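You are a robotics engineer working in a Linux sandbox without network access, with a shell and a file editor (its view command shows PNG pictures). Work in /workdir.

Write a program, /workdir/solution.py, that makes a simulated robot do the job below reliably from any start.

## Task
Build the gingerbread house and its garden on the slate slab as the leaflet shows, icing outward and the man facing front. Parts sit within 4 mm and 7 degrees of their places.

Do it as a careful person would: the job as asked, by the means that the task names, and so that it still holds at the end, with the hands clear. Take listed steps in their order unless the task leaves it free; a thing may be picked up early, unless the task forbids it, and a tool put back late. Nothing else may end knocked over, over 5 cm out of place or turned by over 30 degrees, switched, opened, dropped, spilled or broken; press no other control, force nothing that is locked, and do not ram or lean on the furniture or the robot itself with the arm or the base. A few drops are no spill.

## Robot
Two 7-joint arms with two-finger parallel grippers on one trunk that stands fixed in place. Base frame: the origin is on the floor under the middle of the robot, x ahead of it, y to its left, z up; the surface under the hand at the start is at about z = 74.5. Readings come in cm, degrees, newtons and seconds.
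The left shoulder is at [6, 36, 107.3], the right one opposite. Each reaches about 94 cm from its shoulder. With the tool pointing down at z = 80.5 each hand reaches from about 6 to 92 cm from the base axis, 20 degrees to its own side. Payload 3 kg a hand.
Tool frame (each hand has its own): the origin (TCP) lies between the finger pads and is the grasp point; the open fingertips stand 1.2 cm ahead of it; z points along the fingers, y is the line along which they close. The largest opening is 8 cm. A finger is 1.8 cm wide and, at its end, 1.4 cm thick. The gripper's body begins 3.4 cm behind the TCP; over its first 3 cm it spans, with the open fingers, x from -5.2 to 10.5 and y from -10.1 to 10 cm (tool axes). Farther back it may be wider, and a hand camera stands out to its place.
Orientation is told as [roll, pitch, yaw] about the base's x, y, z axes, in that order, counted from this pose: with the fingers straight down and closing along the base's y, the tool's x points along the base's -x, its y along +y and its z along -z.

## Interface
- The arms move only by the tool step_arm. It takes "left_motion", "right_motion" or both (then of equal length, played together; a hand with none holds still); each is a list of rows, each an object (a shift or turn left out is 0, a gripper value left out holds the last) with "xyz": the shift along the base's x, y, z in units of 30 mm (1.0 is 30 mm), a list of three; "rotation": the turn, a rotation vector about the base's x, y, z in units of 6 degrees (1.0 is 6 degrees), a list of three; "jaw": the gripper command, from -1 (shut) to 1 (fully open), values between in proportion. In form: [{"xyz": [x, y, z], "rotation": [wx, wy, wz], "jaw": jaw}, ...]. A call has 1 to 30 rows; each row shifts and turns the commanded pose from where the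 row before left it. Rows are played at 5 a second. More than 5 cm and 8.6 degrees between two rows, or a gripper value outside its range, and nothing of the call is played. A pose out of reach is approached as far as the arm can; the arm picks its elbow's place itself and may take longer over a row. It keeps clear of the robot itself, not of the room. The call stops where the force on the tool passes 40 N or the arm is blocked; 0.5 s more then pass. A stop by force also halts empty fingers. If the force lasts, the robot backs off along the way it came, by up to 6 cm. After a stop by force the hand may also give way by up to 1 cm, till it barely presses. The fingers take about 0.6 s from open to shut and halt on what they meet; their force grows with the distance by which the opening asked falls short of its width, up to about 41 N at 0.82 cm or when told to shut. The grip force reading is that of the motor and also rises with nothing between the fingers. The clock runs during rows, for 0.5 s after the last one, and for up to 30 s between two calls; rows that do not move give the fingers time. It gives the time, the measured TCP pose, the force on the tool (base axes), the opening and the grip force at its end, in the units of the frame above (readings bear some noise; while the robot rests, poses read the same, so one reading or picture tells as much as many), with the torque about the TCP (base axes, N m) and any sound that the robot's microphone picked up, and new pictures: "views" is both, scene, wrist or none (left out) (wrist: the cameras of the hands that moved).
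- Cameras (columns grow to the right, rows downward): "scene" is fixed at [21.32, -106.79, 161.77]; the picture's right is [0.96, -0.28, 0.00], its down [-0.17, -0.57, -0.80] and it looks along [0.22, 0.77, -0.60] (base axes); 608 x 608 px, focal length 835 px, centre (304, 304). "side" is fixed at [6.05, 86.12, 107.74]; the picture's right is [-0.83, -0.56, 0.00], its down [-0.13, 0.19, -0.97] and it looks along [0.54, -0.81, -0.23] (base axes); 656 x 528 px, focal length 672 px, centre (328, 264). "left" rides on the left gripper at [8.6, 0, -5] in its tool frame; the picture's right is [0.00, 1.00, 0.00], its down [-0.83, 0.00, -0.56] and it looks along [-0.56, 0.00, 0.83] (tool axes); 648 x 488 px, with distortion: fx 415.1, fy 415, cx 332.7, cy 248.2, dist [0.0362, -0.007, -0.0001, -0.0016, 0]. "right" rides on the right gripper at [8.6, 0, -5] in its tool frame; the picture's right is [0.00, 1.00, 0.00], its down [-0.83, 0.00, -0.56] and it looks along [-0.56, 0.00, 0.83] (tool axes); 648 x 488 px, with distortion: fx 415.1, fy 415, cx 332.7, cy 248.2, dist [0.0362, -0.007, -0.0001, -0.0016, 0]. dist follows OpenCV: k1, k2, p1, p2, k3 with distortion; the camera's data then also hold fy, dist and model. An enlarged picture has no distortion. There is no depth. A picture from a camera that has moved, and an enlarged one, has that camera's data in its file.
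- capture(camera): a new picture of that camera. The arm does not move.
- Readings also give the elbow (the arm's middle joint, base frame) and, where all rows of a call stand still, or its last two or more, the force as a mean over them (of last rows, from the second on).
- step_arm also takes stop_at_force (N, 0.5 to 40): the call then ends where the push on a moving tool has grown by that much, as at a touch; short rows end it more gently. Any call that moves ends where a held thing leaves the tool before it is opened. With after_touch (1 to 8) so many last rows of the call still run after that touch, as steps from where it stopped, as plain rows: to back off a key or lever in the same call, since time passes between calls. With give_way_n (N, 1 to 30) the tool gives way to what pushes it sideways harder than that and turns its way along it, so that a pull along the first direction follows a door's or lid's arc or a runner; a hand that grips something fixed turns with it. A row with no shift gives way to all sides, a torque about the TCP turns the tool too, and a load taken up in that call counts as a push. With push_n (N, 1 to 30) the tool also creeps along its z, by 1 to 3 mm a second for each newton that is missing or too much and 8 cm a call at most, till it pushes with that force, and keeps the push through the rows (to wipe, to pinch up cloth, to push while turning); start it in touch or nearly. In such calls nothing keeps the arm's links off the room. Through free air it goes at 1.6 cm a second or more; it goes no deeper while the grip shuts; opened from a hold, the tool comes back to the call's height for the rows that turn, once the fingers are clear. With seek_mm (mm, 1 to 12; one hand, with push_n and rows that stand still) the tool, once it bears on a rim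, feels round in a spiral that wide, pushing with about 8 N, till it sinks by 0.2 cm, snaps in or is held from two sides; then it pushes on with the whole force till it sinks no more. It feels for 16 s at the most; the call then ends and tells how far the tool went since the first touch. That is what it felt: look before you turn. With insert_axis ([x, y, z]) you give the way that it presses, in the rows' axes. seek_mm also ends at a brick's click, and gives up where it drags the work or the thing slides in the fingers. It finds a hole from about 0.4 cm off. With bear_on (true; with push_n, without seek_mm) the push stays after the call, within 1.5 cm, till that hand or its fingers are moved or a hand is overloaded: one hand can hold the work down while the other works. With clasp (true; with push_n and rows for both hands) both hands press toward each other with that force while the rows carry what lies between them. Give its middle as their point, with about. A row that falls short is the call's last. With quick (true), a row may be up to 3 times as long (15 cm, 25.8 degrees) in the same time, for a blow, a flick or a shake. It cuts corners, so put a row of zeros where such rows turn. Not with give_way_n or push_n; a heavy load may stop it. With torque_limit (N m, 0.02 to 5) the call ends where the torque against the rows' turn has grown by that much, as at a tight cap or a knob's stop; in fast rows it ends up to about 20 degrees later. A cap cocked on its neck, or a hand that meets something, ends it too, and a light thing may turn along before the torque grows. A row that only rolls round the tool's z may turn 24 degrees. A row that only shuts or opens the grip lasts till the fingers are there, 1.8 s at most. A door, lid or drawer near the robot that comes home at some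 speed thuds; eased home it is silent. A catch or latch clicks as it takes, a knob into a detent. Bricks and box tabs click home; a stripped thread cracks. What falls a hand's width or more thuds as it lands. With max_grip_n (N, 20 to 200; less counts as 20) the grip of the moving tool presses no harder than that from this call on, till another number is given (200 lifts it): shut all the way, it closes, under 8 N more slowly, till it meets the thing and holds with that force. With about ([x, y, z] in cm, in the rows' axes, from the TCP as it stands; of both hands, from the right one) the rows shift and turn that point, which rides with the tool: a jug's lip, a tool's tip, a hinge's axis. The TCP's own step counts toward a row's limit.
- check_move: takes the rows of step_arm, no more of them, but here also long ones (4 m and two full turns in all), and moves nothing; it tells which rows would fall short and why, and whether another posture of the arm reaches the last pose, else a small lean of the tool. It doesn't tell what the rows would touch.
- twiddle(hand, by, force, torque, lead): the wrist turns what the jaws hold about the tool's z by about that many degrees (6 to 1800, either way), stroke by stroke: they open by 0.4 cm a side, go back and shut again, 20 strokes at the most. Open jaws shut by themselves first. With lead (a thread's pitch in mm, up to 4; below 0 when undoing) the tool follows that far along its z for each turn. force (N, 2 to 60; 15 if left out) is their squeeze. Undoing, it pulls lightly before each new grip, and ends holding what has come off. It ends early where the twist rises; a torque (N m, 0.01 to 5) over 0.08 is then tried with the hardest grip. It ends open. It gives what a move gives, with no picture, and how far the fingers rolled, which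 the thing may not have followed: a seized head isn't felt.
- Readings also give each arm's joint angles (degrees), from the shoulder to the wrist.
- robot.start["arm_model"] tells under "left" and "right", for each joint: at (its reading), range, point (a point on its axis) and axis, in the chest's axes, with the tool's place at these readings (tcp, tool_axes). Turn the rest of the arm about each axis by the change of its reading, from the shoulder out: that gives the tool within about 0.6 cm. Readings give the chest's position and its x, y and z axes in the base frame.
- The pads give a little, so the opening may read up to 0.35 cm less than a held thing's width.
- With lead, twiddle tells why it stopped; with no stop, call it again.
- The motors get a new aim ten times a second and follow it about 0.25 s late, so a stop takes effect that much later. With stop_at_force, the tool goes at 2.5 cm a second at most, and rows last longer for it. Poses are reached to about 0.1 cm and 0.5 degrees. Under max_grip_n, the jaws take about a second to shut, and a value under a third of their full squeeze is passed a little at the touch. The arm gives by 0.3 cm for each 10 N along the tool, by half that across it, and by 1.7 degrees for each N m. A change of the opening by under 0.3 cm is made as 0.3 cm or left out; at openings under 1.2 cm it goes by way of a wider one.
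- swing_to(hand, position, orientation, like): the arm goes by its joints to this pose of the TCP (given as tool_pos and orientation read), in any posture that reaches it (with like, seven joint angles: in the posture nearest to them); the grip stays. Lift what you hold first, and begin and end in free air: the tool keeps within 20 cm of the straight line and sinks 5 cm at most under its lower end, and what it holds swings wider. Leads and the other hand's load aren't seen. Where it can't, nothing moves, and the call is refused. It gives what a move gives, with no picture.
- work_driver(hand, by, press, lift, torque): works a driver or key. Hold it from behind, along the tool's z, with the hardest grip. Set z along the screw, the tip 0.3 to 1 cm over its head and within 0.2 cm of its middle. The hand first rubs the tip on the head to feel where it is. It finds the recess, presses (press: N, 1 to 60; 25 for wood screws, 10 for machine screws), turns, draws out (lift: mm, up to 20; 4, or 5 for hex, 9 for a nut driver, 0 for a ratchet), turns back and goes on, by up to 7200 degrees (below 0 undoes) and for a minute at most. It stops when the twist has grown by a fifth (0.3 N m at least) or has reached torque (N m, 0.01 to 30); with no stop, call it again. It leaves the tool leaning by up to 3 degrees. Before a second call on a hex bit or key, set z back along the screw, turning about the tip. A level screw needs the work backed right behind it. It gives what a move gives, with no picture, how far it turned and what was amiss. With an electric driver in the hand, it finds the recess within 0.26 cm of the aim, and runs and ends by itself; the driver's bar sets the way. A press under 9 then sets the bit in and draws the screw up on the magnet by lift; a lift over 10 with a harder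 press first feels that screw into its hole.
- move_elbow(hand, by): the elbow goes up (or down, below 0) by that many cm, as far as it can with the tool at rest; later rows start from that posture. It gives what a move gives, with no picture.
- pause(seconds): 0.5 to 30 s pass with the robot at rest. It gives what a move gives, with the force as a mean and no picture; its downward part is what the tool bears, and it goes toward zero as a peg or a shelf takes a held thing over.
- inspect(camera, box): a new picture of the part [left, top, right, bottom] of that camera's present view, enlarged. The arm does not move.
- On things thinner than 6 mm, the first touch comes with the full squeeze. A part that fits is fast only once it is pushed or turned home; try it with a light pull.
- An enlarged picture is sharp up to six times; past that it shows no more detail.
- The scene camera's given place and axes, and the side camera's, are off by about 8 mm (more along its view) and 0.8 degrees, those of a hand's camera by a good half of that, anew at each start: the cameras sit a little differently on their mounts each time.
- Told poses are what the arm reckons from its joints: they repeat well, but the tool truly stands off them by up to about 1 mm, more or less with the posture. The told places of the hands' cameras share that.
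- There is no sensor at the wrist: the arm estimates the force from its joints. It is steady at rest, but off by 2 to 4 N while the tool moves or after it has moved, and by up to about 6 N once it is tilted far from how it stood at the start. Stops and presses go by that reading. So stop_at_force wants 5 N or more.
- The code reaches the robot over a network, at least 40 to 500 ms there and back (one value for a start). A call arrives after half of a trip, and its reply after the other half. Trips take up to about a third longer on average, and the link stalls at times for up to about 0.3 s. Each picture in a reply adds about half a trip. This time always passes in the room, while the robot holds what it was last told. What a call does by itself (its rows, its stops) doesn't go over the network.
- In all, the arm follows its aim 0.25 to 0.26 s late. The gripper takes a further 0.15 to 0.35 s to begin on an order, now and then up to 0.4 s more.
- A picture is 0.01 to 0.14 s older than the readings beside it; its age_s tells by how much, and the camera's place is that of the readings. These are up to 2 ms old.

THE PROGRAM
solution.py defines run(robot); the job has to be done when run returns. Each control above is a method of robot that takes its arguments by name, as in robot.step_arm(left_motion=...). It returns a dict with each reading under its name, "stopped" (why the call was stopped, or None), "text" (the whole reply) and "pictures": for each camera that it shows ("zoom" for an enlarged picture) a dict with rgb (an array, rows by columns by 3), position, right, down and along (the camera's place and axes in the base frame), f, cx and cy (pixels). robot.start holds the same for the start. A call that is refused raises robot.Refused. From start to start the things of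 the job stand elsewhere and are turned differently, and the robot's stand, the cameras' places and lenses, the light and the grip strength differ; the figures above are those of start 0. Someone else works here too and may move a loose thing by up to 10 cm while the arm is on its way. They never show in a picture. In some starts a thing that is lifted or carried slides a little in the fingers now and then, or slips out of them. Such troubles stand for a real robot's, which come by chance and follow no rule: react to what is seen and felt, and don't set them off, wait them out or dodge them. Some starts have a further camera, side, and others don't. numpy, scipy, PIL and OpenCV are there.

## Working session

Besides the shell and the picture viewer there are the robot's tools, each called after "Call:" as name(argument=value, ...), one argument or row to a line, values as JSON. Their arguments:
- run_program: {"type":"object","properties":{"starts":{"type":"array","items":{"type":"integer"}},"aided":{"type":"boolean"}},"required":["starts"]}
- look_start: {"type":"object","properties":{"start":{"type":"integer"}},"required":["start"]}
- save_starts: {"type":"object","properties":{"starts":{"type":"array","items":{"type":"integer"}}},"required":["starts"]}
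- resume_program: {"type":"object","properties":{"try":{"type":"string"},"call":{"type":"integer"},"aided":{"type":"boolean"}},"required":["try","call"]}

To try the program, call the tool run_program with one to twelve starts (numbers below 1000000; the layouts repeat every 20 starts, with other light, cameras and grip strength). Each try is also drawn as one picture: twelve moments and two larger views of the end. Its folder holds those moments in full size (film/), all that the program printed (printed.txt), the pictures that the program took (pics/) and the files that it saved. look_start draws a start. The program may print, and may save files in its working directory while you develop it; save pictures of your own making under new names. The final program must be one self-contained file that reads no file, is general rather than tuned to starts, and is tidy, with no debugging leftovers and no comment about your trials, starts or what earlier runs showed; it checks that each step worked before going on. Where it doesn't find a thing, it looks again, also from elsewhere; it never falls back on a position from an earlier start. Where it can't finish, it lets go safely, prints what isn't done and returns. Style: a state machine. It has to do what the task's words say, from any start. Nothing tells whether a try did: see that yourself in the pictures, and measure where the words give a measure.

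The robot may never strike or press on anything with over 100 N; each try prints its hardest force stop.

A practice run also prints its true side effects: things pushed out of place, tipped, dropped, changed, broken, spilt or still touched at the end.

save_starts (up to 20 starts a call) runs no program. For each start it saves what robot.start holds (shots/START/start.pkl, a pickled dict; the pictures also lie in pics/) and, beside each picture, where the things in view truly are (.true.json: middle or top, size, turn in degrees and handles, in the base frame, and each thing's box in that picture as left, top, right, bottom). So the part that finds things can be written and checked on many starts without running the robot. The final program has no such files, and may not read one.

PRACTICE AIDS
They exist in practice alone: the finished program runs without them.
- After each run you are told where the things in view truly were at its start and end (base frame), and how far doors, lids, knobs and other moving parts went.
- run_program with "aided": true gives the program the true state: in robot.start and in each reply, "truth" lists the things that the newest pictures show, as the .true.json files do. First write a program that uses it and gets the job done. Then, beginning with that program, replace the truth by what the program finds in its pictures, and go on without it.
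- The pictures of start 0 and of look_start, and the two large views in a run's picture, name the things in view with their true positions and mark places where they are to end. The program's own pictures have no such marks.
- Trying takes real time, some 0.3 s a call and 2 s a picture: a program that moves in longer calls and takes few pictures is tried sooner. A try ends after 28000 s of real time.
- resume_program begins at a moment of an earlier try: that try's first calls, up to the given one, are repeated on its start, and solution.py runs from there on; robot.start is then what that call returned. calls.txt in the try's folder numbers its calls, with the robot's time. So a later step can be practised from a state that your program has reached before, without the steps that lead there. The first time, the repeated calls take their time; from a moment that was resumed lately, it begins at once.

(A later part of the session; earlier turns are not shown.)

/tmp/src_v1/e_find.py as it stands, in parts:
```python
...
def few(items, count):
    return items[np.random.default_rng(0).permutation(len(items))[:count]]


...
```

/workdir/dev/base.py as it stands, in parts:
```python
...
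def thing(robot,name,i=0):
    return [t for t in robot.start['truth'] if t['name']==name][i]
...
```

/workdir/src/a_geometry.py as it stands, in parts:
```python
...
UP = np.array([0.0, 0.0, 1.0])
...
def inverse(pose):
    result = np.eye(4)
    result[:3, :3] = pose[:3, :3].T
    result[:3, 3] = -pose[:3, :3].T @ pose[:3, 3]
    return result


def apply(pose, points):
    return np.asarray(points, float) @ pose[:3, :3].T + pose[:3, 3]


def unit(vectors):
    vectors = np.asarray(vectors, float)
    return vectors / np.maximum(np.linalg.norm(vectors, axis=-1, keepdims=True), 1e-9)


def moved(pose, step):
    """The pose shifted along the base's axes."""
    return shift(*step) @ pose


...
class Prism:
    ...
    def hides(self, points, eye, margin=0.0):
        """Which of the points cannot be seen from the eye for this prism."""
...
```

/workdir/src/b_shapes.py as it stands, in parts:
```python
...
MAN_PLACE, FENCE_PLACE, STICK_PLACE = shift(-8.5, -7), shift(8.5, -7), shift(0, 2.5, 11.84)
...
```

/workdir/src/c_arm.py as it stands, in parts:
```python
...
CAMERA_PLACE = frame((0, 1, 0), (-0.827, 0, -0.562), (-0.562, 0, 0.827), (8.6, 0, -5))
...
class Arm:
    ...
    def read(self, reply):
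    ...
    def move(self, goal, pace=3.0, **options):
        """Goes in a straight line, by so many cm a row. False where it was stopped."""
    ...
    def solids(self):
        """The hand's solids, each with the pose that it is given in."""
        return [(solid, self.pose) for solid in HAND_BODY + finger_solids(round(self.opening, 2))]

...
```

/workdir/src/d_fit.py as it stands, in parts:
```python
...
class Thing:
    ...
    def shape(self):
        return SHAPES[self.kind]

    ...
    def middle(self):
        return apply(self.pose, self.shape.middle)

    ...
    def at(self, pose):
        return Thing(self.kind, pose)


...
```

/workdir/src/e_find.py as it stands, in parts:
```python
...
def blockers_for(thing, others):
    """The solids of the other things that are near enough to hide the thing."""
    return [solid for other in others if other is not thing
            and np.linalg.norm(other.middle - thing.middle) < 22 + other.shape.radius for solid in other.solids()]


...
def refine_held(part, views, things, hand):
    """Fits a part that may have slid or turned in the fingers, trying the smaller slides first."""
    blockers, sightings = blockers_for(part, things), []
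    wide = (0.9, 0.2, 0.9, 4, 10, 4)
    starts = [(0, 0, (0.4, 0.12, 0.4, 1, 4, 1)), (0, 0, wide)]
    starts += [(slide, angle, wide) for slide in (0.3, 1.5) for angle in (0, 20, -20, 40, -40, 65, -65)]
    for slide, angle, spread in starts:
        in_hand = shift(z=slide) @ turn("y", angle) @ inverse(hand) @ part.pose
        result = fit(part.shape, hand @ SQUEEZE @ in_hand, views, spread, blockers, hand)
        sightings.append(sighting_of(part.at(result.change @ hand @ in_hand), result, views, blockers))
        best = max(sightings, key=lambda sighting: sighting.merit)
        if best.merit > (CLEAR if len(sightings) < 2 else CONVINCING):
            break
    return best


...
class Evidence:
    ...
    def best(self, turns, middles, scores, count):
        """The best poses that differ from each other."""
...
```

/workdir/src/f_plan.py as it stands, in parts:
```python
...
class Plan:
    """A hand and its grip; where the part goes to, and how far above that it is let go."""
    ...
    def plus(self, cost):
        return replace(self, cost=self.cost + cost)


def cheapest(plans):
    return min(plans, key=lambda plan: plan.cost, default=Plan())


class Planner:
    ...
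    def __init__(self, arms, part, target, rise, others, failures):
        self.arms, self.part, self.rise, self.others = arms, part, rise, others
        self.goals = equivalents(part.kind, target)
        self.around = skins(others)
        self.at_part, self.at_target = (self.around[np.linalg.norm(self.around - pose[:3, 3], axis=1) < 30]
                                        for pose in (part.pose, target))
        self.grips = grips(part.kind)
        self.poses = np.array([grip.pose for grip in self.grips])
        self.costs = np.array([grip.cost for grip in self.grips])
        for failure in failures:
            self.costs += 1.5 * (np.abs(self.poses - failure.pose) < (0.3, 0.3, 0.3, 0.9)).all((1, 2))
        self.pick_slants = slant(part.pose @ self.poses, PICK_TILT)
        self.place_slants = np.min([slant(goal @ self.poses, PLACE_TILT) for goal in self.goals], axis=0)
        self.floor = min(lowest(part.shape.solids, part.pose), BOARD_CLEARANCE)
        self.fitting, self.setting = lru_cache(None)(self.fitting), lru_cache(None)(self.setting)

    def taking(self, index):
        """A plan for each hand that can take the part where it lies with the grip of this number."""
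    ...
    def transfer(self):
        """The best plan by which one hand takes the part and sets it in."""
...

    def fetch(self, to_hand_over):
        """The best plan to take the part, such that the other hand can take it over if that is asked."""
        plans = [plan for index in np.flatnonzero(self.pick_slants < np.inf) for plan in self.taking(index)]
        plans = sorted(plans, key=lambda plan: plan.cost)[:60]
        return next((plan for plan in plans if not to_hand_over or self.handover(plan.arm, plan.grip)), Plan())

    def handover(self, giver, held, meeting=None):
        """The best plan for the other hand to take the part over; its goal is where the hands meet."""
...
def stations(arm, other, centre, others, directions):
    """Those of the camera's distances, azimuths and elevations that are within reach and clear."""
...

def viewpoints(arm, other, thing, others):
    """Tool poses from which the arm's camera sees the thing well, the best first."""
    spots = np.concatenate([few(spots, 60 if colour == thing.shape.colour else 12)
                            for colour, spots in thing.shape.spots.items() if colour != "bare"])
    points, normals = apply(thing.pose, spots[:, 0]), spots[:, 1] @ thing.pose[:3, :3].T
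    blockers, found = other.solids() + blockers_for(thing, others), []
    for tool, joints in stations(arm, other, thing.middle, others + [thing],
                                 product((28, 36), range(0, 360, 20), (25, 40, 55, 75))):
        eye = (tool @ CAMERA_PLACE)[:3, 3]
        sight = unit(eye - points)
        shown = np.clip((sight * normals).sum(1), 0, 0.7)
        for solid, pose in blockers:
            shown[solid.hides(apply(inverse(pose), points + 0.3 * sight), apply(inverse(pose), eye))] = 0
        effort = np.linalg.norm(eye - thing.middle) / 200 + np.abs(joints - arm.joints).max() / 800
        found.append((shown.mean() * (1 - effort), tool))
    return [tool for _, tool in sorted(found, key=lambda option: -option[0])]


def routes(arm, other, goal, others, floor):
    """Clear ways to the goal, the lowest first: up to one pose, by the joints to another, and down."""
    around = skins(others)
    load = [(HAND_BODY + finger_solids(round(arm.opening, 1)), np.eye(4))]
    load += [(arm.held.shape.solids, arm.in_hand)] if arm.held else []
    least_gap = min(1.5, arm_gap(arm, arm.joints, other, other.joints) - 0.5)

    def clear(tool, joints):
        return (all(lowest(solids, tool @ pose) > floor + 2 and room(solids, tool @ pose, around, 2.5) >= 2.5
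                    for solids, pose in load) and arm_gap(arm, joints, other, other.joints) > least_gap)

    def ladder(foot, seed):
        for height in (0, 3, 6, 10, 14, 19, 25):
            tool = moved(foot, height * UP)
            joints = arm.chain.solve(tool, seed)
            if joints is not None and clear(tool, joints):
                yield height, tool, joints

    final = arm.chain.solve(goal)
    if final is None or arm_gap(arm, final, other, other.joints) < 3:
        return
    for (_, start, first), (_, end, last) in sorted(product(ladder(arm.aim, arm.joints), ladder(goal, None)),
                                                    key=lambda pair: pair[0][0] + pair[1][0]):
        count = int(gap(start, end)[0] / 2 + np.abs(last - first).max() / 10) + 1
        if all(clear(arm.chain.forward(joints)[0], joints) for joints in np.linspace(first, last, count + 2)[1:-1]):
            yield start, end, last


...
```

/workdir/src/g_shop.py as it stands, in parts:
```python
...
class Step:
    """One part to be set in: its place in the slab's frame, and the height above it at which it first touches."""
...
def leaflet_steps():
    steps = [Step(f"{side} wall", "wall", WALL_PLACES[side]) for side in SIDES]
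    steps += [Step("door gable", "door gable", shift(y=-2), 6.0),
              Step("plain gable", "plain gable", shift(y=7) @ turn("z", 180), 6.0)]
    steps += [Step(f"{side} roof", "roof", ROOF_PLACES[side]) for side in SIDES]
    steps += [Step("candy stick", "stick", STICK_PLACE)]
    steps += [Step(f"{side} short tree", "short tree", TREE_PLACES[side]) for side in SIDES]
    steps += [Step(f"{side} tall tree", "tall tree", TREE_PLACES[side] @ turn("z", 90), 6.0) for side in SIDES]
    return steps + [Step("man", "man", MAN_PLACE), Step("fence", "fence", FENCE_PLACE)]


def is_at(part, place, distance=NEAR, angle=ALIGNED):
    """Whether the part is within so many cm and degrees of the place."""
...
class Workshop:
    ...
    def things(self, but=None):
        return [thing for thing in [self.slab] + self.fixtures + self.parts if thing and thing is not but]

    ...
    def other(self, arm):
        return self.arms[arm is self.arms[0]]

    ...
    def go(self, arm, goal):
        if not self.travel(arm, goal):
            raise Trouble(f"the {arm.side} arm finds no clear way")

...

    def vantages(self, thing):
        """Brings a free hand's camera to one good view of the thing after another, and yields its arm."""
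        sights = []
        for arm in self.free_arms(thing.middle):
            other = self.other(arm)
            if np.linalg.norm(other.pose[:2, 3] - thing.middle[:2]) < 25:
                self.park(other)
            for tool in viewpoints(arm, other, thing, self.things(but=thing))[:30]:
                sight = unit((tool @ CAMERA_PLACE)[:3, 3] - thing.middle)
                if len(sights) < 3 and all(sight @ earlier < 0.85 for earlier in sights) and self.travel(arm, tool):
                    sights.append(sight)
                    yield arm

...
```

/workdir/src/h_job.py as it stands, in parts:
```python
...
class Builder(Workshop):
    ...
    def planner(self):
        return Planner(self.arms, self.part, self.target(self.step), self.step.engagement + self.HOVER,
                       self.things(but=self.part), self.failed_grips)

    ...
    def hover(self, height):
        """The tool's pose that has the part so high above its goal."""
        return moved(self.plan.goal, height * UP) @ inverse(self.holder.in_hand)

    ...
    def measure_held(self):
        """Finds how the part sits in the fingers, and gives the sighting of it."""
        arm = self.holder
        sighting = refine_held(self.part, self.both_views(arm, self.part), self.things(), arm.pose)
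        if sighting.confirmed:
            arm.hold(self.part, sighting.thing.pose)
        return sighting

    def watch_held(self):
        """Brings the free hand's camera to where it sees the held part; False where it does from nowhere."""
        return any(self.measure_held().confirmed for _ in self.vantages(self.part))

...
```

```bash
cd /workdir && cat src/h_job.py; cat dev/trace.py
```

```text
# ---------------------------------------------------------------- the job

class Builder(Workshop):
    """The state machine. Each state is a method that returns the next state."""

    HOVER = 1.8
    SLACK = 0.2
    STATES_PER_STEP = 90

    def __init__(self, robot):
        super().__init__(robot)
        self.step = self.part = self.plan = None
        self.in_the_way = False
        self.failed_grips = []

    def run(self):
        state, effort = self.find_slab, Counter()
        while state:
            effort[self.step] += 1
            try:
                state = self.give_up() if effort[self.step] > self.STATES_PER_STEP else state()
            except Trouble as trouble:
                print(f"Trouble: {trouble}")
                if isinstance(trouble, Slipped):
                    self.parts.remove(trouble.part)
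                state = self.recover

    # ---- helpers of the states

    def planner(self):
        return Planner(self.arms, self.part, self.target(self.step), self.step.engagement + self.HOVER,
                       self.things(but=self.part), self.failed_grips)

    def held_grip(self):
        return Grip(self.part.kind, inverse(self.holder.in_hand), self.holder.opening)

    def hover(self, height):
        """The tool's pose that has the part so high above its goal."""
        return moved(self.plan.goal, height * UP) @ inverse(self.holder.in_hand)

    def glance(self, arm):
        """Corrects the part's pose by the picture of the hand that is about to take it."""
        sighting = refine(self.part, [self.photo(arm)], self.things(), (0.25, 0.25, 0.12, 0.7, 0.7, 1.5))
        if sighting.refuted:
            raise Trouble(f"the {self.part.kind} is no longer where it was")
        if sighting.confirmed:
            self.part.pose = sighting.thing.pose

    def measure_held(self):
        """Finds how the part sits in the fingers, and gives the sighting of it."""
        arm = self.holder
        sighting = refine_held(self.part, self.both_views(arm, self.part), self.things(), arm.pose)
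        if sighting.confirmed:
            arm.hold(self.part, sighting.thing.pose)
        return sighting

    def watch_held(self):
        """Brings the free hand's camera to where it sees the held part; False where it does from nowhere."""
        return any(self.measure_held().confirmed for _ in self.vantages(self.part))

    # ---- states: getting to know the table

    def find_slab(self):
        for y, arm in product((0, 25, -25), self.arms):
            if self.travel(arm, looking((50, y, TABLE_HEIGHT), 48, -20 * arm.chain.outward, 68)):
                for slab in identify(["slab"], laid_out, [self.photo(arm)], []):
                    self.slab = slab.at(level_slab(slab.pose))
                    self.fixtures = [Thing("leaflet", self.slab.pose)]
                    return self.calibrate
        print("The slab is not to be seen.")
        return self.finish

    def calibrate(self):
        views = []
        for arm in self.arms:
            for distance, azimuth, elevation in ((38, -100, 50), (21, -120, 75), (21, -30, 55), (21, 60, 80), (40, 30, 60)):
                if self.travel(arm, looking(self.slab.middle, distance, azimuth * arm.chain.outward, elevation)):
                    views.append((arm, self.photo(arm)))
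            self.park(arm)
        calibrate_cameras(self.arms, self.slab, views)
        return self.survey

    def survey(self):
        views = []
        for arm, side in zip(self.arms, SIDES.values()):
            board, count = apply(self.slab.pose, (32 * side, 1, 2)), len(views)
            for azimuth, elevation in ((0, 48), (45, 58), (0, 58), (-30, 60), (0, 70)):
                if len(views) < count + 2 and self.travel(arm, looking(board, 42, azimuth * side, elevation)):
                    views.append(self.photo(arm))
        self.parts = sorted(identify(self.missing(), laid_out, views, self.things()), key=lambda part: part.middle[0])
        self.fixtures += [Thing(f"{part.kind} rails", part.pose) for part in self.parts if part.kind in PLATES]
        return self.scan if self.missing() else self.choose

    def scan(self):
        """Looks all over the table for the parts that are missing."""
        for x, y in ((-32, 0), (32, 0), (0, 0), (-20, 18), (20, 18), (-50, 8), (50, 8)):
            if self.missing():
                self.take_stock(self.look_around(apply(self.slab.pose, (x, y, 0))))
        if self.step and not any(part.kind == self.step.kind for part in self.loose()) and not self.placed(self.step):
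            print(f"The {self.step.name} is not to be seen.")
            return self.finish
        return self.choose

    def search(self):
        """Looks round the place where something has happened."""
        self.take_stock(self.look_around((self.part or self.slab).middle))
        return self.choose

    # ---- states: taking a part

    def choose(self):
        """Selects the next step and its part, or else a part that lies on that one or in its place."""
        if self.holder:
            return self.carry
        self.step = next((step for step in self.steps if not self.placed(step)), None)
        if not self.step:
            return self.review
        loose = self.loose()
        wanted = next((part for part in loose if part.kind == self.step.kind), None)
        if not wanted:
            return self.scan
        place = wanted.at(self.target(self.step))
        hindering = [part for part in self.parts if part is not wanted
                     and (rests_on(part, wanted) or part in loose and depths(place, part).max() > 0.1)]
        self.in_the_way = bool(hindering)
        self.part = max(hindering, key=lambda part: part.middle[2], default=wanted)
        return self.locate

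    def locate(self):
        """Measures the part closely and plans how to take it."""
        part, sightings = self.part, []
        lean = 1.5 if part.kind in PLATES and part.pose[2, 2] > 0.999 else 3.0
        for arm in self.vantages(part):
            view, _ = self.close_up(arm, part)
            sightings.append(refine(part, [view], self.things(), (0.35, 0.35, lean / 12, lean, lean, 3)))
            if sightings[-1].confirmed:
                part.pose = sightings[-1].thing.pose
                break
        if all(sighting.refuted for sighting in sightings):
            raise Trouble(f"the {part.kind} is not seen where it was")
        if self.placed(self.step):
            return self.choose
        planner = self.planner()
        self.plan = planner.fetch(False) if self.in_the_way else planner.transfer() or planner.fetch(True)
        if not self.plan:
            self.parts.append(self.parts.pop(self.parts.index(part)))
            raise Trouble(f"no grip fits the {part.kind}")
        return self.reach

    def reach(self):
        arm, grip = self.plan.arm, self.plan.grip
        self.failed_grips.append(grip)
        arm.set_jaws(opening_for(grip.width, GRASP_PLAY))
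        tool = self.part.pose @ grip.pose
        self.go(arm, tool @ shift(z=-(STAND_OFF if self.holder else APPROACH)))
        arm.retreat = arm.aim
        if not arm.move(tool @ shift(z=-APPROACH), stop_at_force=9):
            raise Trouble(f"the {arm.side} hand was stopped short of the {self.part.kind}")
        self.glance(arm)
        return self.grasp

    def grasp(self):
        arm, grip, part = self.plan.arm, self.plan.grip, self.part
        tool = part.pose @ grip.pose
        if arm.move(tool @ shift(z=0.5 - APPROACH)):
            arm.move(tool, 0.5, stop_at_force=9)
        if gap(arm.pose, tool)[0] > 0.35:
            raise Trouble(f"the fingers met something at the {part.kind}")
        self.glance(arm)
        if gap(part.pose @ grip.pose, tool)[0] > 0.5:
            raise Trouble(f"the {part.kind} has shifted")
        arm.set_jaws(0)
        if not max(grip.width - 0.6, EMPTY) < arm.opening < grip.width + 0.4:
            arm.set_jaws(opening_for(grip.width, GRASP_PLAY))
            raise Trouble(f"the fingers did not close on the {part.kind}")
        return self.take_over if self.holder else self.lift

    def lift(self):
        arm, part = self.plan.arm, self.part
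        arm.hold(part, arm.pose @ inverse(self.plan.grip.pose))
        if not arm.move(moved(arm.aim, 2.5 * way_out(part, self.things(but=part))), 0.5, stop_at_force=15):
            arm.let_go(APPROACH)
            raise Trouble(f"the {part.kind} does not come free")
        self.failed_grips.clear()
        return self.carry

    # ---- states: passing a part to the other hand

    def present(self):
        giver = self.holder
        plan = self.planner().handover(giver, self.held_grip())
        if not plan:
            return self.put_down
        self.go(giver, plan.goal @ inverse(giver.in_hand))
        if not self.watch_held():
            return self.put_down
        self.plan = self.planner().handover(giver, self.held_grip(), self.part.pose)
        return self.reach if self.plan else self.present

    def take_over(self):
        giver, taker = self.holder, self.plan.arm
        giver.let_go(STAND_OFF)
        taker.hold(self.part, taker.pose @ inverse(self.plan.grip.pose))
        if not giver.withdraw():
            raise Trouble(f"the {giver.side} hand does not come free")
        self.park(giver)
        self.failed_grips.clear()
        return self.carry

    # ---- states: setting a part in

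    def carry(self):
        if self.in_the_way:
            return self.put_down
        self.plan = self.planner().setting(self.holder, self.held_grip(), self.SLACK)
        if not self.plan:
            return self.present
        self.go(self.holder, self.hover(self.step.engagement + self.HOVER))
        return self.align if self.watch_held() else self.put_down

    def align(self):
        """Brings the part right above its place, by how it has been seen to sit in the fingers."""
        arm, height = self.holder, self.step.engagement + self.HOVER
        distance, angle = gap(arm.pose, self.hover(height))
        settled = distance < 0.35 and angle < 2.5
        if not settled:
            self.plan = self.planner().setting(arm, self.held_grip(), self.SLACK)
            if not self.plan or gap(arm.pose, self.hover(height))[1] > 20:
                return self.carry
        if not arm.move(self.hover(height), 0.5, stop_at_force=10):
            raise Trouble(f"the {self.part.kind} met something above its place")
        if settled:
            return self.insert
        return self.align if self.measure_held().confirmed else self.carry

    def insert(self):
        arm, drop = self.holder, self.plan.drop
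        arm.retreat = arm.aim
        for _ in range(2):
            now = self.part.pose[2, 3] - self.plan.goal[2, 3]
            stages = [(now + 0.1, 0.25), (self.step.engagement - 0.6, 0.25), (drop + 0.5, 0.4), (drop, 0.12)]
            for height, pace in stages:
                if drop <= height <= now + 0.1:
                    now = height - 0.1
                    if not arm.move(self.hover(height), pace, stop_at_force=7):
                        break
            if not self.measure_held().refuted and is_at(self.part, moved(self.plan.goal, drop * UP), 0.25, 3.5):
                return self.release
        raise Trouble(f"the {self.part.kind} does not go in")

    def release(self):
        arm = self.holder
        arm.let_go(APPROACH)
        self.part.pose = self.plan.goal
        if not arm.withdraw():
            raise Trouble(f"the {arm.side} hand does not come free")
        return self.check

    def check(self):
        sighting = refine(self.part, self.both_views(self.plan.arm, self.part), self.things(),
                          (0.25, 0.25, 0.25, 2.5, 2.5, 2.5))
        if sighting.confirmed:
            self.part.pose = sighting.thing.pose
        if not (sighting.confirmed and self.placed(self.step)):
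            raise Trouble(f"the {self.step.name} is not seen in its place")
        print(f"The {self.step.name} is in its place.")
        return self.choose

    def review(self):
        """Looks at the finished work from all sides."""
        self.part = None
        self.take_stock(self.look_around(self.slab.middle))
        return self.finish if all(map(self.placed, self.steps)) else self.choose

    # ---- states: after trouble, and at the end

    def recover(self):
        reply = self.robot.pause(seconds=1)
        for arm in self.arms:
            arm.read(reply)
        for arm in self.arms:
            arm.withdraw()
        return self.search if self.parts else self.find_slab

    def put_down(self):
        """Lays the held part on a free spot of the table, or where it is if none can be reached."""
        arm = self.holder
        for tool in islice(free_spots(arm, self.slab, self.things(but=arm.held)), 6):
            if self.travel(arm, tool):
                break
        arm.set_down()
        return self.search

    def give_up(self):
        with suppress(Trouble):
            for arm in self.arms:
                arm.withdraw()
            if self.holder:
                self.put_down()
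        return self.finish()

    def finish(self):
        for arm in self.arms:
            with suppress(Trouble):
                if arm.held:
                    arm.set_down()
            with suppress(Trouble):
                self.park(arm)
        left = [step.name for step in self.steps if not (self.slab and self.placed(step))]
        print(f"Not done: {', '.join(left)}." if left else "The house and its garden are built.")


def run(robot):
    Builder(robot).run()


# ======== dev only
import pickle, time, sys, traceback, builtins
np.set_printoptions(precision=2, suppress=True, linewidth=200)
_T = open('trace.txt', 'w'); _LOG = dict(views=[], fits=[]); _B = []; _t0 = time.time()
def T(*a): builtins.print(*a, file=_T, flush=True)
def print(*a):
    T('>>', *a)
    if 'Trouble' in str(a[0]): a = (f'[{_B[-1]}]',) + a
    if 'is in its place' not in str(a[0]): builtins.print(*a)
_photo = Workshop.photo
def photo(self, arm, box=None):
    v = _photo(self, arm, box); v.index = len(_LOG['views'])
    _LOG['views'].append(dict(side=arm.side, box=box, pose=v.pose, focal=v.focal, centre=v.centre, dist=v.distortion, cast=v.cast,
        poses={a.side: a.pose for a in self.arms}, openings={a.side: a.opening for a in self.arms}, joints={a.side: a.joints for a in self.arms}, state=_B[-1] if _B else '',
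        mounts={a.side: a.mount for a in self.arms}, call=self.robot.n))
    return v
Workshop.photo = photo
def _note(thing, S, views, others, extra, **k):
    T(f'   fit#{len(_LOG["fits"])} {thing.kind} v{[v.index for v in views]} agree {S.agreement:.2f} seen {S.seen:.0f}', *extra)
    _LOG['fits'].append(dict(kind=thing.kind, pose=thing.pose, result=S.thing.pose, merit=S.merit, views=[(v.index, v.pose) for v in views], others=[(t.kind, t.pose) for t in others if t is not thing], **k))
_refine = refine
def refine(thing, views, others, spread):
    S = _refine(thing, views, others, spread)
    if sys._getframe(1).f_code.co_name != 'identify':
        _note(thing, S, views, others, [np.r_[S.thing.middle - thing.middle, difference(thing.pose, S.thing.pose)[3:]]], spread=spread)
    return S
_held = refine_held
def refine_held(part, views, others, hand):
    S = _held(part, views, others, hand)
    _note(part, S, views, others, ['tool', untwist(inverse(hand) @ S.thing.pose @ inverse(part.pose) @ hand)], hand=hand)
    return S
_identify = identify
def identify(kinds, guesses, views, known):
    t = time.time(); F = _identify(kinds, guesses, views, known)
    if kinds:
        T(f'   identify#{len(_LOG["fits"])} v{[v.index for v in views]} {len(F)}/{len(kinds)} {time.time()-t:.0f}s', '; '.join(f'{x.kind} {x.middle.round(1)} up {x.pose[2, :3].round(2)}' for x in F) if len(kinds) < 9 else '')
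        _LOG['fits'].append(dict(kinds=list(kinds), views=[(v.index, v.pose) for v in views], others=[(t.kind, t.pose) for t in known], found=[(t.kind, t.pose) for t in F]))
    return F
def _tl(P): return round(np.degrees(np.arccos(np.clip(-P[2, 2], -1, 1))))
def _wrapplan(name):
    f = getattr(Planner, name)
    def g(self, *a):
        t = time.time(); P = f(self, *a)
        if sys._getframe(1).f_code.co_name in ('locate', 'present', 'carry', 'align'):
            if P: T('  ', name, P.arm.side, P.grip.pose[:3, 3], 'w', P.grip.width, 'tilt', _tl(self.part.pose @ P.grip.pose), P.goal is not None and _tl(P.goal @ P.grip.pose), 'drop', P.drop, 'cost', round(float(P.cost), 1), f'{time.time()-t:.0f}s')
            else: T('  ', name, 'NO PLAN', f'{time.time()-t:.0f}s')
            _LOG.setdefault('plans', []).append(dict(name=name, part=(self.part.kind, self.part.pose), goal=self.goals[0], rise=self.rise, others=[(t.kind, t.pose) for t in self.others], ok=bool(P), grip=P.grip and (P.grip.pose, P.grip.width), view=len(_LOG['views'])))
        return P
    setattr(Planner, name, g)
for _n in ('transfer', 'fetch', 'handover', 'setting'): _wrapplan(_n)
_finish = Arm.finish
def finish(self, reply, aim):
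    _LOG['clock'] = reply['clock']
    extra = [l for l in reply['text'].split('\n') if 'heard' in l.lower()]
    if reply['stopped'] or extra: T('   STOP', self.side, (reply['stopped'] or '')[:90], extra, reply[self.side + '_ft_force'], 'left to go', aim[:3, 3] - reply[self.side + '_tool_pos'], 'w', reply[self.side + '_grip_width'])
    try: return _finish(self, reply, aim)
    finally:
        d = gap(self.pose, aim)
        if not reply['stopped'] and (d[0] > .25 or d[1] > 1.2): T('   SHORT', self.side, np.round(d, 2), self.joints, reply['text'][:150].replace('\n', ' ') if 'short' in reply['text'] else '')
        if np.abs(reply[self.side + '_ft_force']).max() > 6.5 and not reply['stopped']: T('   force', self.side, reply[self.side + '_ft_force'])
Arm.finish = finish
_jaws = Arm.set_jaws
def set_jaws(self, opening):
    _jaws(self, opening)
    if opening == 0: T('   closed', self.opening)
Arm.set_jaws = set_jaws
class _Robot:
    def __init__(s, r): s.r = r; s.n = 0; s.start = r.start; s.Refused = r.Refused
    def __getattr__(s, k):
        def call(**a):
            s.n += 1
            try:
                r = getattr(s.r, k)(**a)
                if r.get('truth') and r.get('pictures'): _LOG.setdefault('truth', {})[len(_LOG['views'])] = r['truth']
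                return r
            except s.r.Refused as e:
                T('   REFUSED', k, str(e)[:200]); raise
        return call
def _wrap(name):
    f = getattr(Builder, name)
    def g(self):
        _B.append(name); T(f'{name} [{self.step.name if self.step else ""}] call {self.robot.n} t {_LOG.get("clock")} real {time.time()-_t0:.0f}')
        _LOG.setdefault('states', []).append(dict(name=name, call=self.robot.n, slab=self.slab and self.slab.pose, parts=[(t.kind, t.pose) for t in self.parts], fixtures=[(t.kind, t.pose) for t in self.fixtures],
            arms=[dict(mount=a.mount, cast=a.cast, aim=a.aim) for a in self.arms]))
        if name == 'choose': pickle.dump(_LOG, open('log.pkl', 'wb'))
        return f(self)
    g.__name__ = name; setattr(Builder, name, g)
_names = list(Builder.__dict__)
for _n in _names[_names.index('find_slab'):]:
    if not _n.startswith('_'): _wrap(_n)
def _prepare(b): pass
def run(robot):
    b = Builder(_Robot(robot))
    try: _prepare(b); b.run()
    except Exception: T(traceback.format_exc()); raise
    finally:
        T('mounts', [untwist(a.mount) for a in b.arms], 'casts', [a.cast for a in b.arms], 'slab', b.slab and untwist(b.slab.pose))
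        pickle.dump(_LOG, open('log.pkl', 'wb'))
```

```bash
cd /workdir && sed -n 25,55p src/f_plan.py; cat dev/tools.py dev/show.py dev/plans.py dev/fallen.py; ls runs runs/011* | head -60
```

```text
def skins(things):
    return np.concatenate([apply(thing.pose, thing.shape.skin) for thing in things] + [np.zeros((0, 3))])


def opening_for(width, play):
    return round(min(width + play, FULL_OPENING), 1)


@dataclass(eq=False)
class Grip:
    """The tool's pose in a part's frame, the width between the pads, and how poor a hold it is."""
    kind: str
    pose: np.ndarray
    width: float
    cost: float = 0.0

    @cached_property
    def fits(self):
        """Whether the fingers get there, and meet the part first where they are meant to."""
        skin = SHAPES[self.kind].skin
        way_in = np.array([self.pose @ shift(z=-back) for back in (0, 1.5, 3)])
        return (room(finger_solids(round(self.width + 0.4, 1)), self.pose, skin, 0.2) > 0
                and room(finger_solids(opening_for(self.width, GRASP_PLAY)), way_in, skin, 0.3).min() > 0.2)


def grip_centres(kind):
    """Poses whose y is a line to close along, with the width there, a cost, and the ways to set the pads on it."""
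    body = SHAPES[kind].solids[0]
    if kind == "stick":
        for y in (0, -3, 3):
            yield shift(y=y) @ turn("z", 90), 1.0, abs(y) / 2, [(shift(z=-0.8), 0)]
from lib import *
import time
NAMES={'slate slab':'slab','gingerbread wall':'wall','gingerbread door gable':'door gable','gingerbread plain gable':'plain gable','short biscuit tree':'short tree','tall biscuit tree':'tall tree','gingerbread roof':'roof','gingerbread man':'man','chocolate biscuit fence':'fence','candy stick':'stick'}
def true_things(truth):
    out=[]
    for t in truth:
        k=NAMES.get(t['name'])
        if not k: continue
        z={'slab':75.9,'stick':t['centre'][2]}.get(k,75.3)
        out.append(Thing(k,shift(*t['centre'][:2],z)@turn('z',t['yaw']+(90 if k=='stick' else 0)*0)))
    return out
class FakeArm(Arm):
    def __init__(s,pose,opening,mount=np.eye(4)): s.pose,s.opening,s.mount=pose,opening,mount
def view_of(l,mount=np.eye(4),cast=np.array([.08,.07])):
    arms={s:FakeArm(l['poses'][s],l['openings'][s],mount) for s in l['poses']}
    own=arms[l['side']]
    hands=[(s,own.pose) for s in finger_solids(round(own.opening,2))]+[x for s,a in arms.items() if a is not own for x in a.solids()]
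    return View(l['pic'],own.camera_pose(l['pic']),hands,cast)
def overlay(view,things,k=1,others=True):
    im=cv2.resize(view.rgb.astype('u1'),None,fx=k,fy=k,interpolation=cv2.INTER_CUBIC)
    for t in things:
        bl=[s for o in things if o is not t and o.kind!='slab' for s in o.solids()] if others else []
        c,o,_=visible_edges(t.shape,t.pose,view,bl)
        for p,oo in zip((view.project(apply(t.pose,t.shape.edges[c,0]))+.5)*k-.5,o):
            cv2.circle(im,tuple(np.round(p*16).astype(int)),14 if k<2 else 20,(0,255,255) if oo else (255,0,255),-1,cv2.LINE_AA,4)
    return im
def crop(im,view,thing,k=1,pad=15):
    p=view.project(apply(thing.pose,thing.shape.skin))*k
    a=np.maximum(p.min(0)-pad,0).astype(int); b=(p.max(0)+pad).astype(int)
    return im[a[1]:b[1],a[0]:b[0]]
def old_log(path):
    out={}
    for l in pickle.load(open(path,'rb')):
        def P(p,R): T=np.eye(4); T[:3,:3]=R; T[:3,3]=p; return T
        o='left' if l[1]=='right' else 'right'
        d=dict(tag=l[0],side=l[1],pic=l[4],poses={l[1]:P(l[2],l[3])},openings={l[1]:8.0})
        if len(l)>5: d['poses'][o]=P(l[5],l[6]); d['openings']={'left':l[7],'right':l[8]}
        out[l[0]]=d
    return out
def start_data(i):
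    s=pickle.load(open(f'/workdir/shots/{i}/start.pkl','rb')); T={}
    for f in sorted(glob.glob(f'/workdir/shots/{i}/pics/*.true.json')):
        for t in json.load(open(f))['things']: T.setdefault((t['name'],tuple(t['centre'])),t)
    class R: start=s
    arms={k:Arm(R,k) for k in SIDES}
    L=[dict(tag='start',side=k,pic=s['pictures'][k],poses={k:a.pose for k,a in arms.items()},openings={k:8.0 for k in arms}) for k in arms]
    return s,list(T.values()),L
PAL={'brown':(200,100,20),'green':(0,220,0),'red':(255,0,0),'yellow':(255,255,0),'grey':(80,80,120),'white':(255,255,255)}
def classes(v):
    im=np.zeros(v.rgb.shape)
    for k in('grey','brown','green','yellow','red','white'):
        a=v.colours[k][...,None]; im=im*(1-a)+a*PAL[k]
    return im.astype('u1')
class Try:
    def __init__(s,name):
        s.dir=glob.glob(f'/workdir/runs/{name}*')[0]; s.log=pickle.load(open(s.dir+'/log.pkl','rb'))
        s.files=[f for f in sorted(glob.glob(s.dir+'/pics/*.png'),key=lambda f:int(f.split('/')[-1].split('_')[0])) if not f.split('/')[-1].startswith('000_')]
        s.files=s.files[len(s.files)-len(s.log['views']):]
    def view(s,i,pose=None):
        d=s.log['views'][i]; rgb=cv2.imread(s.files[i])[...,::-1]
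        pic=dict(rgb=rgb,f=d['focal'][0],fy=d['focal'][1],cx=d['centre'][0]+.5,cy=d['centre'][1]+.5,dist=d['dist'])
        o='left' if d['side']=='right' else 'right'
        hands=[(x,d['poses'][d['side']]) for x in finger_solids(round(d['openings'][d['side']],2))]+FakeArm(d['poses'][o],d['openings'][o]).solids()
        v=View(pic,d['pose'] if pose is None else pose,hands,d['cast']); v.index=i; return v
    def fit(s,n):
        f=s.log['fits'][n]; return f,[s.view(i,p) for i,p in f['views']],[Thing(k,p) for k,p in f['others']]
    def show(s,n,k=1):
        f,V,O=s.fit(n); T=[Thing(f['kind'],f['result'])] if 'kind' in f else [Thing(*x) for x in f['found']]
        ims=[]
        for v in V:
            im=cv2.resize(v.rgb.astype('u1'),None,fx=k,fy=k,interpolation=cv2.INTER_CUBIC)
            for t in T:
                c,o,_=visible_edges(t.shape,t.pose,v,blockers_for(t,O))
                for p,oo in zip((v.project(apply(t.pose,t.shape.edges[c,0]))+.5)*k-.5,o):
                    cv2.circle(im,tuple(np.round(p*16).astype(int)),16,(0,255,255) if oo else (255,0,255),-1,cv2.LINE_AA,4)
            ims.append(im)
        return ims
    def builder(s,i,n):
        st=pickle.load(open(f"/workdir/shots/{int(s.dir.split('start')[-1].split('_')[0])%20}/start.pkl",'rb'))
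        class R: start=st
        B=Builder(R); d=s.log['views'][i]
        for a in B.arms: a.pose=a.aim=d['poses'][a.side]; a.opening=d['openings'][a.side]; a.joints=d['joints'][a.side] if 'joints' in d else a.chain.solve(a.pose)
        f,V,O=s.fit(n); O+=[Thing(f['kind'],f['result'])]
        B.slab=[t for t in O if t.kind=='slab'][0]; B.leaflet=[t for t in O if t.kind=='leaflet'][0]; B.loose=[t for t in O if t.kind not in('slab','leaflet')]
        return B
def arms_of(start):
    st=pickle.load(open(f"/workdir/shots/{start%20}/start.pkl",'rb'))
    class R: start=st
    return [Arm(R,k) for k in SIDES]
def planner_of(R,n):
    p=R.log['plans'][n]
    return Planner(arms_of(int(R.dir.split('start')[-1].split('_')[0])),Thing(*p['part']),p['goal'],p['rise'],[Thing(*x) for x in p['others']],[])
from tools import *
# show.py RUN cols scale f12 v13 ...
R=Try(sys.argv[1]); ims=[];lab=[]
for a in sys.argv[4:]:
    x=R.show(int(a[1:])) if a[0]=='f' else [R.view(int(a[1:])).rgb.astype('u1')]
    ims+=x; lab+=[a]*len(x)
sheet(ims,'/tmp/s.png',int(sys.argv[2]),lab,float(sys.argv[3]))
from tools import *
for i in map(int,sys.argv[1:]):
    s,T,L=start_data(i)
    class R: start=s
    B=Builder(R); things=true_things(T); B.slab=[t for t in things if t.kind=='slab'][0]; B.parts=sorted([t for t in things if t.kind!='slab'],key=lambda t:t.middle[0])
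    B.fixtures=[Thing('leaflet',B.slab.pose)]+[Thing(f"{p.kind} rails",p.pose) for p in B.parts if p.kind in PLATES]
    print('layout',i)
    for st in B.steps:
        B.step=st; parts=[t for t in B.loose() if t.kind==st.kind]
        if not parts: print('  ',st.name,'not in truth'); B.parts.append(Thing(st.kind,B.target(st))); continue
        B.part=part=parts[0]; t=time.time()
        P=B.planner().transfer()
        if P:
            tl=lambda T:round(np.degrees(np.arccos(-T[2,2])))
            print('  ',st.name,P.arm.side,P.grip.pose[:3,3].round(1),'w',P.grip.width,'tilt',tl(part.pose@P.grip.pose),tl(P.goal@P.grip.pose),P.drop,round(P.cost,1),f'{time.time()-t:.0f}s')
        else: print('  ',st.name,'NO PLAN',f'{time.time()-t:.0f}s')
        part.pose=B.target(st)
from tools import *
# fallen.py seed n [kind]: plans for parts that lie flat at random places
rng=np.random.default_rng(int(sys.argv[1]))
tl=lambda T:round(np.degrees(np.arccos(np.clip(-T[2,2],-1,1))))
for trial in range(int(sys.argv[2])):
    i=rng.integers(20); s,T,L=start_data(i)
    class R: start=s
    B=Builder(R); things=true_things(T); B.slab=[t for t in things if t.kind=='slab'][0]; B.parts=sorted([t for t in things if t.kind!='slab'],key=lambda t:t.middle[0])
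    B.fixtures=[Thing('leaflet',B.slab.pose)]+[Thing(f"{p.kind} rails",p.pose) for p in B.parts if p.kind in PLATES]
    ks=[k for k,st in enumerate(B.steps) if len(sys.argv)<4 or st.kind in sys.argv[3:]]; k=rng.choice(ks)
    for st in B.steps[:k+1]:
        ps=[t for t in B.loose() if t.kind==st.kind]
        if not ps: ps=[Thing(st.kind,B.slab.pose)]; B.parts+=ps
        part=ps[0]; home=part.middle; part.pose=B.target(st)
    B.step=st; B.part=part; goal=part.middle
    for _ in range(200):
        u=rng.random(); xy=(home*(1-u)+goal*u)[:2]+rng.normal(size=2)*3
        flip=turn('x',rng.choice([90,-90])) if part.kind in PLATES else turn('x',0) if part.kind=='stick' else rng.choice([np.eye(4),turn('x',180)@turn('y',rng.choice([20,-20]))])
        pose=turn('z',rng.uniform(0,360))@flip@shift(*-part.shape.middle)
        on=(np.abs(apply(inverse(B.slab.pose),np.r_[xy,0])[:2])<(15,10)).all()
        pose=shift(*xy,(76.72 if on else 75.3)-lowest(part.shape.solids,pose))@pose
        part.pose=pose
        if room(part.shape.solids,pose,skins(B.things(but=part)),0.1)>0: break
    t=time.time(); P=B.planner(); p=P.transfer(); how='direct'
    if not p: p=P.fetch(True); how='handover'
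    loc=apply(inverse(B.slab.pose),part.middle).round()
    if p:
        h=P.handover(p.arm,p.grip) if how=='handover' else None
        print(trial,i,st.name,loc,how,p.arm.side,p.grip.pose[:3,3].round(1),'w',p.grip.width,'tilt',tl(part.pose@p.grip.pose),round(p.cost,1),('->',h.grip.pose[:3,3].round(1),h.grip.width,round(h.cost,1),h.goal[:3,3].round()) if h else '',f'{time.time()-t:.0f}s',flush=True)
    else: print(trial,i,st.name,loc,'NO PLAN','takeable' if P.fetch(False) else 'not takeable',f'{time.time()-t:.0f}s',flush=True)
runs:
002_start0
003_start0
004_start0
005_start0
006_start0
007_start1
007_start7
008_start0
009_start0
009_start1
010_start2
010_start3
010_start4
010_start5
010_start6
010_start7
011_start2
011_start3
011_start4
011_start5

runs/011_start2:
calls.txt
film
film.png
log.pkl
pics
printed.txt
solution.py
trace.txt

runs/011_start3:
calls.txt
film
film.png
log.pkl
pics
printed.txt
solution.py
trace.txt

runs/011_start4:
calls.txt
film
film.png
log.pkl
pics
printed.txt
solution.py
trace.txt

runs/011_start5:
calls.txt
film
film.png
log.pkl
pics
printed.txt
solution.py
```

View /workdir/start0/pics/000_scene.png

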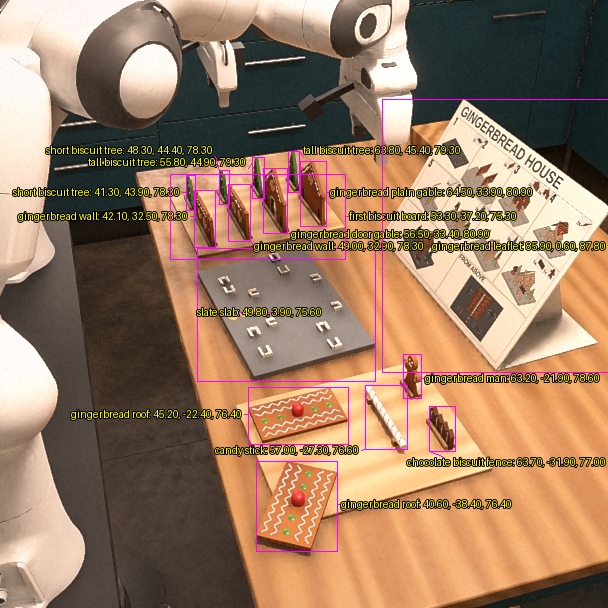

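```bash
cd /workdir && cp -r src /tmp/src_before && python3 - <<'EOF'
import re
def sub(path, old, new):
    s = open(path).read(); assert s.count(old) == 1, (path, old, s.count(old)); open(path, 'w').write(s.replace(old, new))

# 1. fetch: best total
sub('src/f_plan.py', '''    def fetch(self, to_hand_over):
        """The best plan to take the part, such that the other hand can take it over if that is asked."""
        plans = [plan for index in np.flatnonzero(self.pick_slants < np.inf) for plan in self.taking(index)]
        plans = sorted(plans, key=lambda plan: plan.cost)[:60]
        return next((plan for plan in plans if not to_hand_over or self.handover(plan.arm, plan.grip)), Plan())
''', '''    @cached_property
    def takings(self):
        """All plans to take the part, the best first."""
        plans = [plan for index in np.flatnonzero(self.pick_slants < np.inf) for plan in self.taking(index)]
        return sorted(plans, key=lambda plan: plan.cost)

    def fetch(self):
        """The best plan to take the part, only to put it down again."""
        return cheapest(self.takings)

    def relay(self):
        """The best plan to take the part such that the other hand can take it over and set it in."""
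        tried, plans = [], []
        for plan in self.takings:
            if not any(plan.arm is earlier.arm and plan.grip.resembles(earlier.grip) for earlier in tried):
                tried.append(plan)
                plans += filter(None, [plan.plus(self.handover(plan.arm, plan.grip).cost)])
            if len(plans) == 8 or len(tried) == 40:
                break
        return cheapest(plans)
''')
sub('src/f_plan.py', '''    @cached_property
    def fits(self):''', '''    def resembles(self, other):
        return (np.abs(self.pose - other.pose) < (0.3, 0.3, 0.3, 0.9)).all()

    @cached_property
    def fits(self):''')
sub('src/f_plan.py', '''        self.costs = np.array([grip.cost for grip in self.grips])
        for failure in failures:
            self.costs += 1.5 * (np.abs(self.poses - failure.pose) < (0.3, 0.3, 0.3, 0.9)).all((1, 2))
''', '''        self.costs = np.array([grip.cost + 1.5 * sum(map(grip.resembles, failures)) for grip in self.grips])
''')
sub('src/h_job.py', '''        self.plan = planner.fetch(False) if self.in_the_way else planner.transfer() or planner.fetch(True)
        if not self.plan:
''', '''        self.plan = not self.in_the_way and (planner.transfer() or planner.relay()) or planner.fetch()
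        if not self.plan:
''')

# 2. viewpoints
sub('src/f_plan.py', open('src/f_plan.py').read().split('def viewpoints')[1].split('def routes')[0], '''(arm, other, thing, others, descent):
    """Tool poses from which the arm's camera sees the thing well, now and after a descent; the best first."""
    spots = np.concatenate([few(spots, 60 if colour == thing.shape.colour else 12)
                            for colour, spots in thing.shape.spots.items() if colour != "bare"])
    points, normals = apply(thing.pose, spots[:, 0]), spots[:, 1] @ thing.pose[:3, :3].T
    standing, centre = blockers_for(thing, others), thing.middle - descent / 2 * UP

    def visibility(eye, lower):
        sight = unit(eye - points + lower)
        shown = np.clip((sight * normals).sum(1), 0, 0.7)
        for solid, pose in standing + [(solid, moved(pose, -lower)) for solid, pose in other.solids()]:
            shown[solid.hides(apply(inverse(pose), points - lower + 0.3 * sight), apply(inverse(pose), eye))] = 0
        return shown.mean()

    found, other_sight = [], unit((other.pose @ CAMERA_PLACE)[:3, 3] - thing.middle)
    for tool, joints in stations(arm, other, centre, others + [thing],
                                 product((28, 36), range(0, 360, 20), (25, 40, 55, 75))):
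        eye = (tool @ CAMERA_PLACE)[:3, 3]
        effort = np.linalg.norm(eye - centre) / 200 + np.abs(joints - arm.joints).max() / 800
        sameness = 0.3 * (unit(eye - centre) @ other_sight) ** 2 if other.held else 0
        found.append((min(visibility(eye, lower * UP) for lower in {0, descent}) * (1 - effort - sameness), tool))
    return [tool for _, tool in sorted(found, key=lambda option: -option[0])]


''')
sub('src/g_shop.py', 'def vantages(self, thing):', 'def vantages(self, thing, descent=0.0):')
sub('src/g_shop.py', 'self.things(but=thing))[:30]', 'self.things(but=thing), descent)[:30]')
sub('src/h_job.py', '''    def watch_held(self):
        """Brings the free hand's camera to where it sees the held part; False where it does from nowhere."""
        return any(self.measure_held().confirmed for _ in self.vantages(self.part))
''', '''    def watch_held(self, descent=0.0):
        """Brings the free hand's camera to where it sees the held part; False where it does from nowhere."""
        return any(self.measure_held().confirmed for _ in self.vantages(self.part, descent))
''')
sub('src/h_job.py', '''        self.go(self.holder, self.hover(self.step.engagement + self.HOVER))
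        return self.align if self.watch_held() else self.put_down
''', '''        height = self.step.engagement + self.HOVER
        self.go(self.holder, self.hover(height))
        return self.align if self.watch_held(height) else self.put_down
''')
sub('src/e_find.py', '''        best = max(sightings, key=lambda sighting: sighting.merit)
        if best.merit''', '''        best = max(sightings, key=lambda sighting: sighting.merit * (1.1 if sighting is sightings[0] else 1))
        if best.merit''')

# 3. insert
sub('src/h_job.py', '''        for _ in range(2):
            now = self.part.pose[2, 3] - self.plan.goal[2, 3]
            stages''', '''        for force in (7, 12):
            now = self.height_to_go()
            stages''')
sub('src/h_job.py', '''                    if not arm.move(self.hover(height), pace, stop_at_force=7):
                        break
            if not self.measure_held().refuted and is_at(self.part, moved(self.plan.goal, drop * UP), 0.25, 3.5):
                return self.release
''', '''                    if not arm.move(self.hover(height), pace, stop_at_force=force):
                        break
            if not self.measure_held().refuted and self.will_settle():
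                return self.release
''')
sub('src/h_job.py', '''    def glance(self, arm):''', '''    def height_to_go(self):
        return self.part.middle[2] - self.part.at(self.plan.goal).middle[2]

    def will_settle(self):
        """Whether the held part is right over its place, and so low that it is guided there once it is let go."""
        height = self.height_to_go()
        return (height < min(self.step.engagement - 0.2, 0.8)
                and is_at(self.part, moved(self.plan.goal, height * UP), 0.25, 3.5))

    def glance(self, arm):''')
sub('src/g_shop.py', 'Step("candy stick", "stick", STICK_PLACE)', 'Step("candy stick", "stick", STICK_PLACE, 1.0)')
sub('dev/trace.py', "('transfer', 'fetch', 'handover', 'setting')", "('transfer', 'fetch', 'relay', 'handover', 'setting')")
sub('dev/fallen.py', "P.fetch(True)", "P.relay()")
sub('dev/fallen.py', "P.fetch(False)", "P.fetch()")
EOF
cat dev/lib.py; export PYTHONPATH=dev:$PYTHONPATH; ./build.sh dev/trace.py; time python3 dev/fallen.py 1 14
```

```text
import glob,sys,pickle,json
sys.path.insert(0,'/workdir/dev')
from sheet import sheet
for _f in sorted(glob.glob('/workdir/src/*.py')): exec(compile(open(_f).read(),_f,'exec'))
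np.set_printoptions(precision=2,suppress=True,linewidth=160)
2110 solution.py
0 9 candy stick [28. 10. -0.] direct right [0.  0.  0.8] w 1.0 tilt 0 3.5  0s
1 9 right tall tree [-20.   6.  -0.] handover left [-0.  -1.   4.6] w 3.6 tilt 0 13.2 ('->', array([0. , 0.7, 1.2]), 5.6, np.float64(8.3), array([53.,  2., 95.])) 34s
2 12 right wall [6. 3. 1.] handover right [-0.5 -0.8  3. ] w 6.0 tilt 30 6.2 ('->', array([3.3, 0. , 5. ]), 0.7, np.float64(1.5), array([59., 12., 96.])) 19s
3 12 left roof [38. -6.  0.] direct right [-0.2  0.   2.3] w 1.7 tilt 15 1.7  1s
4 11 left wall [-14.  -5.   1.] handover left [-5.6  0.6  3. ] w 6.0 tilt 0 5.4 ('->', array([0.1, 0. , 4.4]), 0.7, np.float64(0.2), array([61., -0., 83.])) 10s
5 4 right tall tree [-21.  10.  -0.] handover left [-0.  -1.   2.5] w 4.6 tilt 15 9.3 ('->', array([0. , 0.2, 5.2]), 3.6, np.float64(3.7), array([ 52., -12.,  82.])) 24s
6 7 left wall [-11.  -3.   1.] handover left [0.2 0.9 3. ] w 6.0 tilt 15 5.3 ('->', array([-2.5,  0. ,  4.4]), 0.7, np.float64(1.2), array([39.,  2., 84.])) 14s
7 12 fence [25.  4. -0.] handover right [-0.8  1.   1.7] w 3.4 tilt 0 8.9 ('->', array([-0. , -0.5,  2.5]), 6.4, np.float64(3.7), array([50., -1., 90.])) 48s
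8 18 door gable [-14.   2.   1.] handover left [-3.8  0.6  2.4] w 4.8 tilt 0 5.0 ('->', array([0. , 0. , 9.2]), 0.7, np.float64(0.2), array([56.,  1., 88.])) 11s
9 18 right roof [ 26. -11.   0.] direct right [0.  0.  2.4] w 1.7 tilt 0 1.9  0s
10 0 fence [ 9. -6.  1.] handover right [-1.1  1.   1.7] w 3.4 tilt 45 9.3 ('->', array([-0. , -0.5,  2.5]), 6.4, np.float64(3.8), array([45., -1., 90.])) 51s
11 14 fence [12. -5.  1.] handover left [0.3 0.8 1.7] w 3.4 tilt 30 10.0 ('->', array([-0. , -0.5,  2.5]), 6.4, np.float64(5.0), array([ 31., -14.,  90.])) 44s
12 7 right short tree [9. 4. 1.] NO PLAN takeable 22s
13 14 man [-11.  -6.   1.] handover right [ 0.   0.7 -0.4] w 3.8 tilt 45 7.6 ('->', array([0. , 0. , 5.6]), 0.7, np.float64(0.6), array([28., 13., 90.])) 13s
real	4m53.694s
user	4m47.121s
sys	0m4.137s
```

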